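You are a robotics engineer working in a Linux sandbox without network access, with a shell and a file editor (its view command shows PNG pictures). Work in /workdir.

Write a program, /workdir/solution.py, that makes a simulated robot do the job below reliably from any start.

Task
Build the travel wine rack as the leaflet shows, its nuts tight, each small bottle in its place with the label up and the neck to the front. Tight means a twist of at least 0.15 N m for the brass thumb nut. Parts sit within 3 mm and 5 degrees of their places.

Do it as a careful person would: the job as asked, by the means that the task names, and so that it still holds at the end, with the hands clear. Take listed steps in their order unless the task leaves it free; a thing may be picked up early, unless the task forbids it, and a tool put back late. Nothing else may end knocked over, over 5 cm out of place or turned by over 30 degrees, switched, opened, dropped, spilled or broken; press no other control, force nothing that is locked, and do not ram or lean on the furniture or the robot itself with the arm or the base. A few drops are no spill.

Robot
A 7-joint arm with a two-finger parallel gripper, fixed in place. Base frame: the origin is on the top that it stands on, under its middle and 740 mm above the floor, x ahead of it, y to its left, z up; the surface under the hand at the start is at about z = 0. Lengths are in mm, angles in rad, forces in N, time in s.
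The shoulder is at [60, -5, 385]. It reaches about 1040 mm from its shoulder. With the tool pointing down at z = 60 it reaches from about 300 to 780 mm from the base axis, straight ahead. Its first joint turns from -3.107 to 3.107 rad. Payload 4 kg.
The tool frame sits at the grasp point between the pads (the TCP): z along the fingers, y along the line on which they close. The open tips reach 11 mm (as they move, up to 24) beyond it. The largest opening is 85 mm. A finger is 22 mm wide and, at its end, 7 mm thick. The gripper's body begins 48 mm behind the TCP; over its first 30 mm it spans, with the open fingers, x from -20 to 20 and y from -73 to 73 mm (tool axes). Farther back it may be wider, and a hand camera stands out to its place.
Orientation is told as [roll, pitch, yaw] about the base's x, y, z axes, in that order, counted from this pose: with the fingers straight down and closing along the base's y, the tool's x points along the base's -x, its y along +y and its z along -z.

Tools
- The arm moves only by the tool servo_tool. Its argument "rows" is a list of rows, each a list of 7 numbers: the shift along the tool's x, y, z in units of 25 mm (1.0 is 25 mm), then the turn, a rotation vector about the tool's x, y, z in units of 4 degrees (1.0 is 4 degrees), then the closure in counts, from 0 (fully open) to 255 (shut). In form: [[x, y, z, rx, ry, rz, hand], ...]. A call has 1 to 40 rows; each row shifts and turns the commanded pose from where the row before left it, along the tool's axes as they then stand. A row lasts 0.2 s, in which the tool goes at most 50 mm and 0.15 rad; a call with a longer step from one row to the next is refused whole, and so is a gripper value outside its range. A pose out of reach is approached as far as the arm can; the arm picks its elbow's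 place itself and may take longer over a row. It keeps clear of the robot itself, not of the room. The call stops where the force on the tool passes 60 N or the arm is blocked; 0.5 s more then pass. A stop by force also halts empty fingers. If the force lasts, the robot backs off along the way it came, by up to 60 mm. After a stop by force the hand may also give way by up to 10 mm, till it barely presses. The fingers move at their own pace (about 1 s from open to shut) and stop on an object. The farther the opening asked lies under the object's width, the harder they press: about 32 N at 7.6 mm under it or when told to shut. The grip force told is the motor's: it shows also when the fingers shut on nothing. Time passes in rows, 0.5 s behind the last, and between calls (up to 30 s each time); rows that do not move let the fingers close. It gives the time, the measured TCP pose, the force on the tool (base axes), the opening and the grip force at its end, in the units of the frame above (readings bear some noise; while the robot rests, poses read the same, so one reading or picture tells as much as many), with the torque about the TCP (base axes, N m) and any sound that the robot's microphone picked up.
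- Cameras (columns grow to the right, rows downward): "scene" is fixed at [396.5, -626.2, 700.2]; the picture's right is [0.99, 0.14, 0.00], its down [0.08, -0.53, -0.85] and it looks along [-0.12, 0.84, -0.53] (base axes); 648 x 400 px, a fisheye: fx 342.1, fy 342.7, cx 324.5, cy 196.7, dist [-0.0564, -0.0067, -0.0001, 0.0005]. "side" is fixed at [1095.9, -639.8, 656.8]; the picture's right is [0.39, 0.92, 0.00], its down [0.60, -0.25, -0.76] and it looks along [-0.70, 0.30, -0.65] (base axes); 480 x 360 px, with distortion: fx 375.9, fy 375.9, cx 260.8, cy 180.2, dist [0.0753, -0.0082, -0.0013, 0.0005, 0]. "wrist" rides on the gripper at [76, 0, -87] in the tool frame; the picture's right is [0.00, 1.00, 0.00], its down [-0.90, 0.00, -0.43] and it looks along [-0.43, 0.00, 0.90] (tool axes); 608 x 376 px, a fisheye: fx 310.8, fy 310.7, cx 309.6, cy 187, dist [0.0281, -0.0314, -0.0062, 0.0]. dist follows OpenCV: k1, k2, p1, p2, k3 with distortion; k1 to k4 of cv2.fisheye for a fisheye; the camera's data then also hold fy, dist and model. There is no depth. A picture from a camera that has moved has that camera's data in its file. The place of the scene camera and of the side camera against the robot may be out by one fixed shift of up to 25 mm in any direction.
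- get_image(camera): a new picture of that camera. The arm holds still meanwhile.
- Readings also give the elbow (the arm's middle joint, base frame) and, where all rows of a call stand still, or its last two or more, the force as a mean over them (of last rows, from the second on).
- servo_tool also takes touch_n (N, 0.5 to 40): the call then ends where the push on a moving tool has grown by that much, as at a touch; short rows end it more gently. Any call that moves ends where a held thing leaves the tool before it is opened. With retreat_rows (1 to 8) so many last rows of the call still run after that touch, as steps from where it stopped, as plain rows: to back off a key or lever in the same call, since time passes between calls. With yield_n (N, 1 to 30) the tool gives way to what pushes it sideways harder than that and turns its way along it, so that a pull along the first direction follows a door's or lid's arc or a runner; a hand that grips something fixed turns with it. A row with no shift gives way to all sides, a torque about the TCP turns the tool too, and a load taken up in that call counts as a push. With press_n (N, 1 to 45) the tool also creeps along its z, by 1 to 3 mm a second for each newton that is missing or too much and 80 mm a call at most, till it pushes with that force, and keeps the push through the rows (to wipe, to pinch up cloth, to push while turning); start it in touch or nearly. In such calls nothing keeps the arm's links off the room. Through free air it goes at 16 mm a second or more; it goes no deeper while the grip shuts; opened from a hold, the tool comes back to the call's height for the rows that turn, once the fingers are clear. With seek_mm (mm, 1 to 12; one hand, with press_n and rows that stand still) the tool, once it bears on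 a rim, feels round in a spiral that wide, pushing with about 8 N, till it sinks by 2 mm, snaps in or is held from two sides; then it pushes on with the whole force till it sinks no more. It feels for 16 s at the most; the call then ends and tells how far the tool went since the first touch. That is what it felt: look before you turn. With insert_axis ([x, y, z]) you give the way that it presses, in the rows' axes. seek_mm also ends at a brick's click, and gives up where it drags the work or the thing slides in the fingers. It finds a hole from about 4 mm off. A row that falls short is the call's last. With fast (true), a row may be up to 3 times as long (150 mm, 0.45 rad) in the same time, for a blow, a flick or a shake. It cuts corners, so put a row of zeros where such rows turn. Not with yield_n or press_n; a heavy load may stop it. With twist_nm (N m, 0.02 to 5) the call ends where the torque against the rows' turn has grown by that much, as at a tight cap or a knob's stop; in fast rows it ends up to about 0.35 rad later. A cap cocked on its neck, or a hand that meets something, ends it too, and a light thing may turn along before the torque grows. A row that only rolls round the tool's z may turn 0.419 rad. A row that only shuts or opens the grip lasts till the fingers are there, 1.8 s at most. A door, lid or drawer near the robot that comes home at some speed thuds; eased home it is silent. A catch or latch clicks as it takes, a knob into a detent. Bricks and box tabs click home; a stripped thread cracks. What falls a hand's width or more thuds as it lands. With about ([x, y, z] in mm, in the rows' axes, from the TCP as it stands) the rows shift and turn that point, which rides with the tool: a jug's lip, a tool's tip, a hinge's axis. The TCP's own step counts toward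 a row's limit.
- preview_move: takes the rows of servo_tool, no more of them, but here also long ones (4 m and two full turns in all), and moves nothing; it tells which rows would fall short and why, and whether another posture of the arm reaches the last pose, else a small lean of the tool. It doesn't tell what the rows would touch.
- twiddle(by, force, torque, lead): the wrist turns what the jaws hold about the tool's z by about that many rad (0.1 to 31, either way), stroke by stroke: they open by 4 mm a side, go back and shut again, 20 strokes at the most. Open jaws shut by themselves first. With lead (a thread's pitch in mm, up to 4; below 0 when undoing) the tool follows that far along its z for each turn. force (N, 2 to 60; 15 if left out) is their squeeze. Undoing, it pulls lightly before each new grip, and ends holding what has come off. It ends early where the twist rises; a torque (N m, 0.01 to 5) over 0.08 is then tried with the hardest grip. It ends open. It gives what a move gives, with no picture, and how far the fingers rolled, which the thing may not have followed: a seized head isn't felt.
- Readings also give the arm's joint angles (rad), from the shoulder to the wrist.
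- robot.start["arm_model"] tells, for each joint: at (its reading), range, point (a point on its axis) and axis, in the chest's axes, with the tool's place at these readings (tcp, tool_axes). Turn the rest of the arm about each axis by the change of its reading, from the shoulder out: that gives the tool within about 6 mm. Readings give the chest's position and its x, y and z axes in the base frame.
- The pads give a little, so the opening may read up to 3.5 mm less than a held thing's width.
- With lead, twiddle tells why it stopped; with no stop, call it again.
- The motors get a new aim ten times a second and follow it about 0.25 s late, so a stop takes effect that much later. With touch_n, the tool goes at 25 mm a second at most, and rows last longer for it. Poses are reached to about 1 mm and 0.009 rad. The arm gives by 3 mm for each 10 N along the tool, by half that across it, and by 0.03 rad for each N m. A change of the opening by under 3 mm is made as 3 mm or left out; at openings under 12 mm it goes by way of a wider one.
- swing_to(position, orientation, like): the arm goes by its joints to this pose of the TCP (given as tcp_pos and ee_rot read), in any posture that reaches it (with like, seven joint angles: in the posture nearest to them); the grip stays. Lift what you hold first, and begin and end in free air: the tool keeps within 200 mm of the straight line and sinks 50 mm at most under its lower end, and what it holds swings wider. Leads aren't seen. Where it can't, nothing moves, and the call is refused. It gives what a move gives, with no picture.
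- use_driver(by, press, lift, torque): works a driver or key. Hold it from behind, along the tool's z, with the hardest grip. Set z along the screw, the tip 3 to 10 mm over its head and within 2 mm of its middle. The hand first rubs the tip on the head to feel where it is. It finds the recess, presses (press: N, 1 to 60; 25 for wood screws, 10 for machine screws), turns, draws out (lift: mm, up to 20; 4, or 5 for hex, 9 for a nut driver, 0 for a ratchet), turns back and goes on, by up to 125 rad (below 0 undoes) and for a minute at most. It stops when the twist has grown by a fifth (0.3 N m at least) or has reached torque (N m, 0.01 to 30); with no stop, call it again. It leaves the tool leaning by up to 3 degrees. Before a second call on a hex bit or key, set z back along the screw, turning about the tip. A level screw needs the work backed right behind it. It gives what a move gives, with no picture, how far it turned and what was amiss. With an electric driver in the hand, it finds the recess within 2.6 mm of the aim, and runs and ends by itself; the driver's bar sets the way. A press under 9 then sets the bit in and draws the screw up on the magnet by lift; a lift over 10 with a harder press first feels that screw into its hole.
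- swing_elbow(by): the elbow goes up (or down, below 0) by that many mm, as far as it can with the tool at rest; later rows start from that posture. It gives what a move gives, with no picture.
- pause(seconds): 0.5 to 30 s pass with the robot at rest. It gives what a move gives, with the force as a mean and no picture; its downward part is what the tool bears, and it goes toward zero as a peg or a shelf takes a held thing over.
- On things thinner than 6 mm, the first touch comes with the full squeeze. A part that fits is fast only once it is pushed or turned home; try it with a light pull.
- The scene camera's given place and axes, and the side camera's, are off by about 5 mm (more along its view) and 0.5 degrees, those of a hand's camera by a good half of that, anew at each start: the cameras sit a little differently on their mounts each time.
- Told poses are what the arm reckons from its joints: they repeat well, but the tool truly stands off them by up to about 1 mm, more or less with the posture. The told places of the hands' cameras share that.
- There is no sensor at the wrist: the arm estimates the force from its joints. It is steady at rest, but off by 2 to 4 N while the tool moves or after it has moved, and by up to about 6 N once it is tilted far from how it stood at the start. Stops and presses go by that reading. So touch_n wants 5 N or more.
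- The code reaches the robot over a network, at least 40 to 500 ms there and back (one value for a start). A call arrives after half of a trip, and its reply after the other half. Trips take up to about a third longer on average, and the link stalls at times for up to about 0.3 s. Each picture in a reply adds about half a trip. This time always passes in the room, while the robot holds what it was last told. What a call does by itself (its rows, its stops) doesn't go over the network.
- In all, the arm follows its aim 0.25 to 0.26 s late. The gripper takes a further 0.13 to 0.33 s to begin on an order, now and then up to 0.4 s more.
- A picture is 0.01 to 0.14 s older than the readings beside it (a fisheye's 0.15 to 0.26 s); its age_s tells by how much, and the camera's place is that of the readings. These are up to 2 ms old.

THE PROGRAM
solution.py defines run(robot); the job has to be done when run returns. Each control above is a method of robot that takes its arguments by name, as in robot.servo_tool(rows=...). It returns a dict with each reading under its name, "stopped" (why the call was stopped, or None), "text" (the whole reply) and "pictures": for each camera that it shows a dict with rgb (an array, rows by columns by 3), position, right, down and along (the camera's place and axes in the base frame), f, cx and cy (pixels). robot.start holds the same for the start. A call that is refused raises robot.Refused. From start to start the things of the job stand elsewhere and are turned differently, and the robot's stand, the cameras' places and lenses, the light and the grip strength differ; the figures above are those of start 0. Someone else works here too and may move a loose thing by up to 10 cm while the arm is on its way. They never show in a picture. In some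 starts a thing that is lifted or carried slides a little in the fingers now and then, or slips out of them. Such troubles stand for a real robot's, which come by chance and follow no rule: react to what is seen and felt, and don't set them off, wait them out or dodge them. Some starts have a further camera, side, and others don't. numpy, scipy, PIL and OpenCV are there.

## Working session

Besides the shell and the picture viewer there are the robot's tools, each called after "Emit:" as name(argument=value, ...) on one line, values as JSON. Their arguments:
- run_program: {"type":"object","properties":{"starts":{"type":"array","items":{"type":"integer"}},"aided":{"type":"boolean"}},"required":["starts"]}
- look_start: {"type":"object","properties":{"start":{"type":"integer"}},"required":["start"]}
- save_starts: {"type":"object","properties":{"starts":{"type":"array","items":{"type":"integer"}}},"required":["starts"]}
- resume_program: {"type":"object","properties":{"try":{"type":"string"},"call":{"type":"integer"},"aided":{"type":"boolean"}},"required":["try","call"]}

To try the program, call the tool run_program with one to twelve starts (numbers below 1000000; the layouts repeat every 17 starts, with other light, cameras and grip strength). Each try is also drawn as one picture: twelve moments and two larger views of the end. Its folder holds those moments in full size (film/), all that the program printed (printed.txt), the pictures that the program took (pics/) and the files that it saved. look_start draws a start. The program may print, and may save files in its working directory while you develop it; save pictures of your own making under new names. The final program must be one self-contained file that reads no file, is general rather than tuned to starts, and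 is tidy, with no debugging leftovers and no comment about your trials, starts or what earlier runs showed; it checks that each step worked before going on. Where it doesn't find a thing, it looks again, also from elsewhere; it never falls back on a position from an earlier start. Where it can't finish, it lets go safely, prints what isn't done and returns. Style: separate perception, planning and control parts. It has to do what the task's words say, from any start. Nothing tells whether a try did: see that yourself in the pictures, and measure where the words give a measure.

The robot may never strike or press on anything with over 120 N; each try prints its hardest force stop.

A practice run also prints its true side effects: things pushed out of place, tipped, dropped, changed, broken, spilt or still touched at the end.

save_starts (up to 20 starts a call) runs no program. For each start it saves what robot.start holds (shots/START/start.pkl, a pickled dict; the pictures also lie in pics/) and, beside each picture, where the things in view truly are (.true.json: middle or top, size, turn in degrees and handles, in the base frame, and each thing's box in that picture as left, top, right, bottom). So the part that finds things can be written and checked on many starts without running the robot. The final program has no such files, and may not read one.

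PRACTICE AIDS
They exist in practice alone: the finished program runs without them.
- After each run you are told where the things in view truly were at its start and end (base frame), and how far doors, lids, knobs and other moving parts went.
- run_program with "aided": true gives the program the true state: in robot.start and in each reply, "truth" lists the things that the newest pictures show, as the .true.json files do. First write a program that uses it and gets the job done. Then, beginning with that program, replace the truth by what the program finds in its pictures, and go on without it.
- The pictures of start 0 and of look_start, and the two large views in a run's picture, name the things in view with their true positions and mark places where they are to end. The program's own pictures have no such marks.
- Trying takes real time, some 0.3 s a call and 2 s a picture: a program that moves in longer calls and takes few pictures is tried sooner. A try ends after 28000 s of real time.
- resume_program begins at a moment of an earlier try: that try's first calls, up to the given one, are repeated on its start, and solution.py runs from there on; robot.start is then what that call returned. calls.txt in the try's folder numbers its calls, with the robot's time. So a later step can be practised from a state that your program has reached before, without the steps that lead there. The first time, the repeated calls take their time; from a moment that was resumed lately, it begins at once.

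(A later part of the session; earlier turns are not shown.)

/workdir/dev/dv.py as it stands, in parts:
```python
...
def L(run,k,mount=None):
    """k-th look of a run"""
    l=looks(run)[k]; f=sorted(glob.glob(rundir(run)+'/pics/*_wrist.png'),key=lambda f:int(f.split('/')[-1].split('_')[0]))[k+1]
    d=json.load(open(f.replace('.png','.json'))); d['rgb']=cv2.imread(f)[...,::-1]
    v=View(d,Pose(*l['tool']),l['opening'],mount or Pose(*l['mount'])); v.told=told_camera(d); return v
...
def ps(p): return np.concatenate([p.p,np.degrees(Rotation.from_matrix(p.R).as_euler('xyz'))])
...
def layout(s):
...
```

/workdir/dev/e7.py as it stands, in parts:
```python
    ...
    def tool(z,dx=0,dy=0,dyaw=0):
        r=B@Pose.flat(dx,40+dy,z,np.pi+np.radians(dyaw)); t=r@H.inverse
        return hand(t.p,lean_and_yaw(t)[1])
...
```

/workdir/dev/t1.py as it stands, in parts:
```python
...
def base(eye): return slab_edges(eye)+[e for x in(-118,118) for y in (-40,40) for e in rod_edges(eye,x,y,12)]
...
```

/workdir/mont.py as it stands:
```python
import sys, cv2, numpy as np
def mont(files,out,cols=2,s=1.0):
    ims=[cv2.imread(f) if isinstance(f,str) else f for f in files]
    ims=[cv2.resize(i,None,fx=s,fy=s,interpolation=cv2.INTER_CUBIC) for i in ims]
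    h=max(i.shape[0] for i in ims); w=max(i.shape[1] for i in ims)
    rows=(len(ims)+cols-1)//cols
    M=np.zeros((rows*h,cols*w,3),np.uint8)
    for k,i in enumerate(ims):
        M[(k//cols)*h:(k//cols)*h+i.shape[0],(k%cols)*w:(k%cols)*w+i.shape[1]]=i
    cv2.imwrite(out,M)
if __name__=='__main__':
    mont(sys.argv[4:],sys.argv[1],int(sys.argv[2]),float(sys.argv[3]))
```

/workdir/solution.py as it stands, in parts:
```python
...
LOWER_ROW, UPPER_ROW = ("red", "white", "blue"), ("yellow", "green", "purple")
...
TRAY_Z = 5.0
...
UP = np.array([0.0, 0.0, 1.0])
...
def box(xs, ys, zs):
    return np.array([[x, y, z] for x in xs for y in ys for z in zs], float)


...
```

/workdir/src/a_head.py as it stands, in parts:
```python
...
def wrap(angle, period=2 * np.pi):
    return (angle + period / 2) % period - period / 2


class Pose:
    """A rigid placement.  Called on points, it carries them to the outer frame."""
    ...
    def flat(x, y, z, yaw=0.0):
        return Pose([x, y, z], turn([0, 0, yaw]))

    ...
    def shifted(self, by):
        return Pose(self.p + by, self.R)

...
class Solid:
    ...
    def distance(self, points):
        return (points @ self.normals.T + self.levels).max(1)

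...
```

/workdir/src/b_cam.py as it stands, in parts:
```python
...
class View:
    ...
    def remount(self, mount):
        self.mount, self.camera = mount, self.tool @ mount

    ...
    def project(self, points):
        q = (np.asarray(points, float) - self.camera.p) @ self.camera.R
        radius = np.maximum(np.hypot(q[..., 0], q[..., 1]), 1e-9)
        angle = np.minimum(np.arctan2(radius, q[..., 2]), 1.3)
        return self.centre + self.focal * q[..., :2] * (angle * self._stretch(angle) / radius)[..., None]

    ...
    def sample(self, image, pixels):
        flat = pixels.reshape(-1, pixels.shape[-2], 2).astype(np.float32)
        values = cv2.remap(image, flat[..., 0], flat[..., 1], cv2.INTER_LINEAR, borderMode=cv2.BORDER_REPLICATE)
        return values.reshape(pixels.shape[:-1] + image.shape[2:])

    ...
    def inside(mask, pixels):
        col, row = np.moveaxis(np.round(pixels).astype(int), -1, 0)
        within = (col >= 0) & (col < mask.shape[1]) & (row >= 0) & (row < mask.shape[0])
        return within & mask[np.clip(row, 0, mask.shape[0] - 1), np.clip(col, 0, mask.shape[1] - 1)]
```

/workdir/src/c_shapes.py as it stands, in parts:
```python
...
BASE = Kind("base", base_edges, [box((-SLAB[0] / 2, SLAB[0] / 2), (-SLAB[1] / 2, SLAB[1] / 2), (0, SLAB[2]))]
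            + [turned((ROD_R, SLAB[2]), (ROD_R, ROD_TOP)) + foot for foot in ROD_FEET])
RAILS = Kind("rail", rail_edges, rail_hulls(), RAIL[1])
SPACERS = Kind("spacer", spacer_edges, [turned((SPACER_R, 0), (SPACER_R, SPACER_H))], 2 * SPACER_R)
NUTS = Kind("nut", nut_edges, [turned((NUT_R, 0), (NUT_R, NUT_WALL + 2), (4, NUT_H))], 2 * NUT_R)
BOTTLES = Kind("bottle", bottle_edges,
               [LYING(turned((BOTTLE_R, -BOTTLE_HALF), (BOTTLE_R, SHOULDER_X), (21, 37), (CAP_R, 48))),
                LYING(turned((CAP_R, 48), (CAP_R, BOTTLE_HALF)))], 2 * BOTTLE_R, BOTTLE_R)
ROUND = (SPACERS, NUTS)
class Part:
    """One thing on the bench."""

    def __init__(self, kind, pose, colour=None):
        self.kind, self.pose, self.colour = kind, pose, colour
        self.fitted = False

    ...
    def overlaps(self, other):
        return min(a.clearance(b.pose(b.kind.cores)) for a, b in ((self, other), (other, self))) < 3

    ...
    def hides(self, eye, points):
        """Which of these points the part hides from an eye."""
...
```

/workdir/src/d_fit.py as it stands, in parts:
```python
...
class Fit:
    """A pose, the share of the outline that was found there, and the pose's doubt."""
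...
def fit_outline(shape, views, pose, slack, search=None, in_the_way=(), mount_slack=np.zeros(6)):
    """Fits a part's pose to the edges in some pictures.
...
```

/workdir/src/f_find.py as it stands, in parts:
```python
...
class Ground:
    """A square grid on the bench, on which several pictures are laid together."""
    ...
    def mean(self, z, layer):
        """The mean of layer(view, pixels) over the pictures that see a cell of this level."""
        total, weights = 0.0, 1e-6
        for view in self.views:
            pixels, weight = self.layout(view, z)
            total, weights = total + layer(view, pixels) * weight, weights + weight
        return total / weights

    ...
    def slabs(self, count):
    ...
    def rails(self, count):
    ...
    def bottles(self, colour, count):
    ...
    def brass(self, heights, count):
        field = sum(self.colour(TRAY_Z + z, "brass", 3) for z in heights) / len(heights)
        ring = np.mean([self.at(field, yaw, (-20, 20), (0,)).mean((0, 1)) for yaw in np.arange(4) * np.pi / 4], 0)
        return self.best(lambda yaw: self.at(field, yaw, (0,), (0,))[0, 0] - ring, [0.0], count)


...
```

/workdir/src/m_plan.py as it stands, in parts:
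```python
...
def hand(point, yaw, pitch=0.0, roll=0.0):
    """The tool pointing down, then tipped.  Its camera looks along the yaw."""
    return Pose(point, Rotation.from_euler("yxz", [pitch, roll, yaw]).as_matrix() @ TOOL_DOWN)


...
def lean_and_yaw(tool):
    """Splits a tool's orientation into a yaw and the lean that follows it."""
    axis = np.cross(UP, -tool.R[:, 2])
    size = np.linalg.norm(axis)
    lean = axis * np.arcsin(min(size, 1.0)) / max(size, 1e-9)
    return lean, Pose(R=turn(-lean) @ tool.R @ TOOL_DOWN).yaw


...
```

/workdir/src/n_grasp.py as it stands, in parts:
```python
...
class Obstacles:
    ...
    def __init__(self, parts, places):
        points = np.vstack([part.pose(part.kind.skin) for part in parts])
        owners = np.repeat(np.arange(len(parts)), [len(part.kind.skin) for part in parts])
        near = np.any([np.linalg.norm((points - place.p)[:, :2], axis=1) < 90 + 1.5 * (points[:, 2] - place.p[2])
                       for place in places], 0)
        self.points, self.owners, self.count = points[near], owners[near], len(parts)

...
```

```bash
cd /workdir; sed -i 's/return (points @ self.normals.T + self.levels).max(1)/return (self.normals @ points.T + self.levels[:, None]).max(0)/' src/a_head.py; sed -i 's/< 90 + 1.5 \*/< 100 + 1.3 */' src/n_grasp.py
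export OMP_NUM_THREADS=1; python3 dev/s10.py 0 1 2 3 4 5 6 7 > /tmp/a & python3 dev/s10.py 8 9 10 11 12 13 14 15 16 >/tmp/b; wait; cat /tmp/a /tmp/b
```

```text
0 18 15s rai rai red(p-6) blu(p0 r-14 d13) whi(p5 r-8 d8) spa spa spa spa(p-4) rai(p6) rai(p12) nut nut nut nut gre pur yel
1 18 15s rai rai red(p-6) PARK pur(p-5 r3) whi(p-11 r18 d9) blu(p0 d8) spa spa spa spa rai(p14) rai(p24) nut nut nut nut pur(p-5 r-18 d11) gre yel
2 18 18s rai rai red(p-6) blu(p0 d8) whi(p-5 r8 d8) spa spa spa spa(p-8) rai(p6) rai(p12) nut nut nut nut gre pur yel
3 18 19s rai rai red(p-6) blu(p6) PARK yel(p0 r-3) PARK pur(p-5 r12 d14) PARK whi(p10 r-26 d4) whi(p0 r3) spa spa spa spa rai(p24) rai(p33) nut nut nut nut gre pur yel
4 18 16s rai rai red(p-5 r-3) blu(p-5 r-14 d12) whi(p0 r3) spa(p-4) spa(p-12) spa spa(p-16) rai rai(p3) nut(p-4) nut(p-16) nut nut gre pur yel
5 18 19s rai rai red(p-6) PARK gre blu(p6) PARK pur(p17 r-9 d13) PARK whi(p10 r-26 d4) whi spa spa spa spa rai(p24) rai(p33) nut nut nut nut gre pur yel(p0 r-3)
6 18 16s rai rai red(p-6) PARK pur(p-5 r3) whi(p11 r-18 d9) blu(p0 d8) spa spa spa spa rai(p14) rai(p24) nut nut nut nut gre pur yel
7 18 18s rai rai blu(p6) red(p5 r-14 d12) PARK yel(p0 r-3) PARK pur(p-5 r12 d14) PARK whi(p10 r-26 d4) whi(p0 r3) spa spa spa spa rai(p24) rai(p33) nut nut nut nut gre pur yel(p-11 r-8 d14)
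8 18 15s rai rai red(p-6) blu(p0 r-9) whi(p5 r-8 d8) spa(p-4) spa(p-4) spa spa(p-12) rai(p6) rai(p12) nut nut(p-4) nut nut gre pur yel
9 18 15s rai rai red(p-5 r3) blu(p0 d8) whi(p-5 r8 d8) spa spa spa spa(p-4) rai(p6) rai(p12) nut nut nut nut gre pur yel
10 18 17s rai rai red(p-6) blu(p0 r-9) whi(p0 r-3) spa(p-8) spa(p-4) spa spa(p-12) rai rai(p6) nut(p-8) nut(p-4) nut nut gre pur yel
11 18 17s rai rai red(p-6) blu(p0 d8) whi(p0 r-3) spa(p-4) spa(p-4) spa spa(p-8) rai rai(p6) nut(p-4) nut nut nut gre pur yel
12 18 16s rai rai red(p-6) PARK pur(p-5 r3) whi(p-11 r18 d9) blu(p0 d8) spa spa spa spa rai(p14) rai(p24) nut nut nut nut gre pur yel
13 18 17s rai rai red(p-6) PARK pur(p0 r3) whi(p-11 r14 d11) PARK blu(p-5 r-5) blu(p6) spa spa spa spa(p-8) rai(p9) rai(p14) nut nut nut nut pur(p-5 r14 d12) gre(p-6) yel
14 18 19s rai rai red(p-6) PARK gre(p-6) blu(p6) PARK pur(p17 r-9 d13) PARK whi(p10 r-26 d4) whi spa spa spa spa rai(p24) rai(p33) nut nut nut nut gre pur yel(p0 r-3)
15 18 18s rai rai red(p-6) blu(p0 r-9) PARK yel(p0 r-3) PARK pur(p-5 r12 d14) PARK whi(p10 r-26 d4) whi(p0 r-3) spa spa spa spa rai(p24) rai(p33) nut nut nut nut gre pur yel
16 18 16s rai rai red(p-6) PARK pur(p-5 r3) whi(p11 r-18 d9) blu(p0 d8) spa spa spa spa rai(p14) rai(p24) nut nut nut nut gre pur yel
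```

```bash
cd /workdir; git init -q . 2>/dev/null; rm -rf .git; mv src/e_scene.py src/g_scene.py; sed -i '/^LEAST_QUALITY/d' src/f_find.py
cat > src/g_scene.py <<'E'


# =============================================================================
# Perception: what is where
# =============================================================================
LYING_SLACK = np.array([4.0, 4.0, 0.7, 1e-4, 1e-4, 0.03])
ROUND_SLACK = np.array([4.0, 4.0, 0.7, 1e-4, 1e-4, 0.0])
BASE_SLACK = np.array([3.0, 3.0, 0.5, 1e-3, 1e-3, 0.02])
MOUNT_SLACK = np.array([4.0, 4.0, 6.0, 0.008, 0.008, 0.008])
HOLD_SLACK = {RAILS: [2.0, 0.6, 1.0, 0.003, 0.02, 0.006], BOTTLES: [2.0, 0.5, 1.0, 0.0, 0.02, 0.006],
              SPACERS: [1.0, 0.5, 0.5, 0.004, 0.01, 0.0], NUTS: [1.0, 0.5, 0.4, 0.002, 0.005, 0.0]}
SURE = {BASE: 0.75, RAILS: 0.8, BOTTLES: 0.62, SPACERS: 0.72, NUTS: 0.72}
KIT = [(BOTTLES, colour) for colour in LOWER_ROW + UPPER_ROW] + 4 * [(RAILS, None), (SPACERS, None), (NUTS, None)]


class Scene:
    """What the robot believes to be on the bench and in its hand."""

    def __init__(self):
        self.base, self.parts, self.beds = None, [], []
        self.held, self.hold = None, None

    def others(self, *but):
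        return [part for part in self.parts + [self.base] if part is not None and part not in but]

    def loose(self, kind):
        return [part for part in self.parts if part.kind is kind and not part.fitted]

    def missing(self):
        wanted = list(KIT)
        for part in self.parts:
            wanted.remove((part.kind, part.colour))
        return wanted

    def fit(self, part, views, slack, search=None):
        if self.held:
            self.held.pose = views[-1].tool @ self.hold
        return fit_outline(part.kind.outline, views, part.pose, slack, search, self.others(part))

    def move_base(self, pose):
        shift = pose @ self.base.pose.inverse
        for part in self.parts:
            if part.fitted:
                part.pose = shift @ part.pose
        self.base.pose = pose

    def calibrate(self, views, pose):
        """Fits the base and the camera's mount together to views from all sides."""
        fit = fit_outline(base_edges, views, pose, [8, 8, 0.3, 0.001, 0.001, 0.05], mount_slack=MOUNT_SLACK)
        if fit.quality > SURE[BASE]:
            self.base = Part(BASE, fit.pose)
        return fit.quality > SURE[BASE]

    def find_base(self, views, centre):
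        mount = views[0].mount
        for _, pose in Ground(views, centre, 600, 4.0).slabs(3):
            if self.calibrate(views, pose):
                return True
            for view in views:
                view.remount(mount)
        return False

    def find_base_again(self, views):
        before = self.base.pose
        for _, pose in Ground(views, before.p, 200, 2.5).slabs(3):
            self.move_base(Pose.flat(*pose.p, before.yaw + wrap(pose.yaw - before.yaw, np.pi)))
            fit = self.fit(self.base, views, BASE_SLACK, [5, 5, 0, 0, 0, 0.03])
            if fit.quality > SURE[BASE] - 0.1:
                self.move_base(fit.pose)
                return True
        self.move_base(before)
        return False

    def find_parts(self, views, centre, half):
        """Adds those of the missing parts that these views show round a place."""
        ground = Ground(views, centre, half, max(2.0, half / 160))
        for kind, colour in dict.fromkeys(self.missing()):
            if kind is BOTTLES:
                guesses = [guess for guess in ground.bottles(colour, 2) if guess[0] > 0.55]
            else:
                guesses = ground.rails(8) if kind is RAILS else ground.brass((11,) if kind is NUTS else (11, 42), 14)
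            fits = [self._try_guess(kind, pose, views) for _, pose in guesses]
            for fit in sorted(fits, key=lambda fit: -fit.quality):
                part = Part(kind, fit.pose, colour, views)
                if fit.quality > SURE[kind] and (kind, colour) in self.missing() and not self._crowded(part):
                    self.parts.append(part)

    def _crowded(self, part):
        return any(part.overlaps(other) for other in self.others(self.held))

    def _try_guess(self, kind, pose, views):
        part = Part(kind, pose.shifted((TRAY_Z - 1.5 + kind.rest) * UP))
        if self._crowded(part):
            return Fit(pose)
        search = [6, 6, 0, 0, 0, 0] if kind in ROUND else [10, 6, 0, 0, 0, 0.08 if kind is BOTTLES else 0.04]
        fit = self.fit(part, views, [6, 6, 3, 1e-4, 1e-4, 0 if kind in ROUND else 0.06], search)
        fit.pose.p[2] = kind.rest + (TRAY_Z if fit.pose.p[2] - kind.rest > TRAY_Z / 2 else 0.0)
        return fit

    def clutter(self, part):
        """Gives a function that rates how many edges, such as a tray's rim, lie
        where the fingertips of a tool pose would come down beside a part."""
        tips = box(np.arange(-12, 13, 3), np.outer((-1, 1), part.kind.width / 2 + np.arange(6, 19, 2)).ravel(), (0,))
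        slopes = [np.hypot(*np.gradient(np.log(view.channels[..., 0] + 12))) for view in part.views]

        def rate(tool):
            points = Pose.flat(*part.pose.p[:2], part.pose.p[2] + 4, lean_and_yaw(tool)[1])(tips)
            found = [np.zeros(1)]
            for view, slope in zip(part.views, slopes):
                pixels = view.project(points)
                seen = view.inside(view.free, pixels) & ~part.hides(view.camera.p, points)
                found.append(view.sample(slope, pixels)[seen])
            return np.sqrt(np.mean(np.concatenate(found) ** 2))
        return rate
E
sed -i 's/    def __init__(self, kind, pose, colour=None):/    def __init__(self, kind, pose, colour=None, views=()):/; s/self.kind, self.pose, self.colour = kind, pose, colour/self.kind, self.pose, self.colour, self.views = kind, pose, colour, views/' src/c_shapes.py
cat > dev/s11.py <<'E'
exec(open('/workdir/dev/dv.py').read())
for s in map(int,sys.argv[1:]):
    t=time.time(); rack,P=layout(s); vs=[L((12,s),k) for k in range(23)]; sc=Scene()
    ok=sc.find_base(vs[:4],vs[0].tool.p),sc.calibrate(vs[8:13],sc.base.pose)
    for v in vs: v.remount(vs[8].mount)
    sc.find_parts(vs[4:8],sc.base.pose.p,520); print(s,ok,'far: missing',[(k.name,c) for k,c in sc.missing()],'%.0fs'%(time.time()-t))
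    def err():
        return np.array([min((q.pose.p-p.pose.p for q in P if q.kind is p.kind and q.colour==p.colour),key=np.linalg.norm) for p in sc.parts])
    print('   ',np.abs(err()).max(0))
    sc.parts=[]
    for k in (15,19): sc.find_parts(vs[k:k+4],vs[k].tool.p,240)
    print('    near: missing',[(k.name,c) for k,c in sc.missing()],np.abs(err()).max(0),'%.0fs'%(time.time()-t))
    w=[p for p in P if p.kind is NUTS][0].pose.yaw
    for p in sc.loose(NUTS):
        r=sc.clutter(p); print('      ',np.array([r(hand(p.pose.p,w+a)) for a in np.radians(range(0,180,15))])*100)
E
export OMP_NUM_THREADS=1; python3 dev/s11.py 21 23 25 26 > /tmp/a & python3 dev/s11.py 27 29 30 33 >/tmp/b; wait; cat /tmp/a /tmp/b
```

```text
21 (True, np.True_) far: missing [('bottle', 'white'), ('bottle', 'yellow')] 7s
    [4.11 2.1  0.  ]
    near: missing [] [1.69 1.38 0.  ] 15s
       [1.18 1.16 1.94 4.12 5.83 7.04 7.36 6.97 5.55 3.8  1.86 1.29]
       [1.18 1.37 2.26 4.18 5.84 7.27 7.41 6.99 5.64 3.89 1.88 1.2 ]
       [0.96 0.94 1.06 1.77 2.66 3.22 3.4  3.21 2.57 1.7  1.06 0.97]
       [0.95 1.01 1.21 2.09 2.79 3.09 3.09 2.76 2.08 1.33 0.93 0.93]
23 (True, np.True_) far: missing [] 6s
    [ 12.55 572.01   0.  ]
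    near: missing [] [1.16 1.47 0.  ] 15s
       [1.35 1.27 2.23 4.45 6.51 7.94 8.09 7.87 6.42 4.3  2.29 1.42]
       [1.52 1.41 2.39 4.3  5.93 7.25 7.7  7.17 6.01 4.24 2.41 1.61]
       [0.91 0.9  0.88 1.26 1.95 2.37 2.8  2.76 2.35 1.85 1.27 0.89]
       [0.9  0.86 0.86 1.52 2.52 3.14 3.66 3.55 2.84 2.06 1.27 0.91]
25 (True, np.True_) far: missing [('rail', None)] 7s
    [4.37 1.96 0.  ]
    near: missing [] [1.4  1.75 0.  ] 15s
       [1.72 1.66 2.52 4.73 6.49 8.05 8.16 8.03 6.5  4.67 2.65 1.81]
       [1.94 1.79 2.58 4.95 6.98 8.68 8.95 8.88 7.08 5.13 3.05 2.  ]
       [1.58 1.54 1.73 2.66 3.68 4.2  4.21 3.82 2.81 1.78 1.58 1.59]
       [1.49 1.5  2.07 3.06 3.87 4.37 4.41 3.78 2.87 2.09 1.45 1.48]
26 (True, np.True_) far: missing [] 7s
    [4.41 2.75 0.  ]
    near: missing [] [1.9  1.75 0.  ] 15s
       [1.78 1.66 2.4  4.41 6.04 7.52 7.57 7.27 5.95 4.08 2.45 1.87]
       [1.85 1.8  2.56 4.34 6.11 7.62 7.62 7.44 6.04 4.1  2.35 1.91]
       [1.31 1.27 1.16 1.46 2.37 2.96 3.01 3.09 2.57 1.7  1.31 1.33]
       [1.31 1.24 1.33 1.96 2.69 3.26 3.47 3.22 2.81 1.98 1.38 1.3 ]
27 (True, np.True_) far: missing [] 7s
    [4.21 3.72 0.  ]
    near: missing [] [1.31 1.87 0.  ] 16s
       [1.4  1.43 2.66 5.2  7.18 8.32 8.32 8.02 6.13 4.   2.32 1.44]
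       [1.41 1.51 2.65 5.   7.08 8.66 8.7  8.3  6.81 4.4  2.29 1.44]
       [1.04 1.04 1.31 2.34 3.08 3.72 3.72 3.25 2.53 1.45 0.99 1.03]
       [1.07 1.14 1.53 2.38 3.14 3.48 3.5  3.1  2.4  1.45 1.05 1.05]
29 (True, np.True_) far: missing [] 7s
    [2.94 3.24 0.  ]
    near: missing [] [1.21 1.65 0.  ] 16s
       [1.35 1.25 1.94 4.55 6.41 7.96 8.51 7.94 6.19 4.26 2.08 1.48]
       [1.4  1.28 1.96 4.09 6.32 7.79 8.2  7.69 6.05 4.27 2.07 1.49]
       [0.79 0.78 0.81 1.4  1.9  2.19 2.49 2.25 1.8  1.41 0.86 0.82]
       [0.76 0.73 0.77 1.57 2.08 2.61 2.93 2.65 2.06 1.48 0.78 0.72]
30 (True, np.True_) far: missing [] 6s
    [114.78 503.81   0.  ]
    near: missing [] [1.79 3.02 0.  ] 14s
       [1.57 1.52 2.68 5.31 8.02 9.9  9.48 9.92 7.94 5.28 2.7  1.62]
       [1.64 1.72 3.39 5.29 7.81 9.48 9.24 9.26 7.62 5.17 2.72 1.76]
       [1.34 1.3  1.35 2.   2.87 3.51 3.28 3.27 2.79 1.82 1.4  1.35]
       [1.37 1.38 1.74 2.54 3.64 3.84 3.99 3.63 2.9  1.9  1.4  1.4 ]
33 (True, np.True_) far: missing [] 7s
    [5.17 2.32 0.  ]
    near: missing [] [1.04 1.12 0.  ] 15s
       [1.33 1.29 2.37 4.4  6.58 8.07 8.3  8.03 6.49 4.51 2.42 1.45]
       [1.32 1.29 2.38 4.78 6.85 8.4  8.84 8.54 6.92 4.87 2.63 1.33]
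       [1.15 1.12 1.41 2.09 2.75 3.54 3.66 3.22 2.64 1.65 1.1  1.12]
       [1.15 1.19 1.32 1.86 2.36 2.88 3.1  2.7  2.23 1.58 1.08 1.15]
```

```bash
cd /workdir; cat > dev/s12.py <<'E'
exec(open('/workdir/dev/dv.py').read())
ims=[]
for s in (23,30):
    rack,P=layout(s); vs=[L((12,s),k) for k in range(23)]; sc=Scene()
    ok=sc.find_base(vs[:4],vs[0].tool.p),sc.calibrate(vs[8:13],sc.base.pose)
    for v in vs: v.remount(vs[8].mount)
    sc.find_parts(vs[4:8],sc.base.pose.p,520)
    for p in sc.parts:
        f=sc.fit(p,vs[4:8],LYING_SLACK)
        if min(np.linalg.norm(q.pose.p-p.pose.p) for q in P if q.kind is p.kind)>10 or p.kind is RAILS: print(s,p,ps(p.pose),f.quality,f.doubt[:2],{str(k):round(float(v),1) for k,v in f.shares.items()})
E
python3 dev/s12.py
```

```text
23 rail [  63.99 -411.59    5.      0.     -0.    172.69] 0.932450094279594 [0.49 0.32] {'hole': 1.0, 'end': 1.0, 'top': 1.0, 'foot': 1.0, 'ridge': 0.9, 'lip': 0.7}
23 rail [  56.94 -465.25    5.      0.     -0.    172.76] 0.9334839594664033 [0.66 0.53] {'hole': 0.9, 'end': 1.0, 'top': 1.0, 'foot': 1.0, 'ridge': 1.0, 'lip': 0.6}
23 rail [ 733.09 -465.82    5.     -0.     -0.      0.44] 0.9341940066137122 [0.93 0.57] {'hole': 1.0, 'end': 1.0, 'top': 1.0, 'foot': 1.0, 'ridge': 0.9, 'lip': 0.6}
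23 rail [ 732.72 -410.57    5.     -0.     -0.      0.27] 0.9152834966503042 [0.93 0.55] {'hole': 1.0, 'end': 1.0, 'top': 1.0, 'foot': 1.0, 'ridge': 0.7, 'lip': 0.8}
23 nut [606.45 270.01   5.     0.    -0.     0.  ] 0.8175639804167302 [1.57 1.74] {'flank': 1.0, 'foot': 0.8, 'dome': 0.7}
30 rail [ 105.88 -424.18    5.     -0.      0.      2.57] 0.9514746177608737 [0.57 0.38] {'hole': 1.0, 'end': 1.0, 'top': 1.0, 'foot': 1.0, 'ridge': 1.0, 'lip': 0.8}
30 rail [ 729.81 -417.36    5.     -0.      0.     -0.58] 0.9575308713707338 [0.65 0.49] {'hole': 1.0, 'top': 1.0, 'foot': 1.0, 'ridge': 1.0, 'lip': 0.7}
30 rail [ 103.58 -369.78    5.     -0.      0.      2.56] 0.9471794820430025 [0.41 0.24] {'hole': 1.0, 'end': 1.0, 'top': 1.0, 'foot': 1.0, 'ridge': 0.9, 'lip': 0.7}
30 rail [ 729.69 -362.77    5.     -0.     -0.     -0.61] 0.9331307837675789 [0.73 0.52] {'hole': 1.0, 'end': 1.0, 'top': 1.0, 'foot': 1.0, 'ridge': 0.7, 'lip': 0.8}
30 nut [504.22 251.81   5.     0.    -0.    -0.  ] 0.7579930544642214 [1.09 1.56] {'flank': 1.0, 'foot': 0.5, 'dome': 0.8}
```

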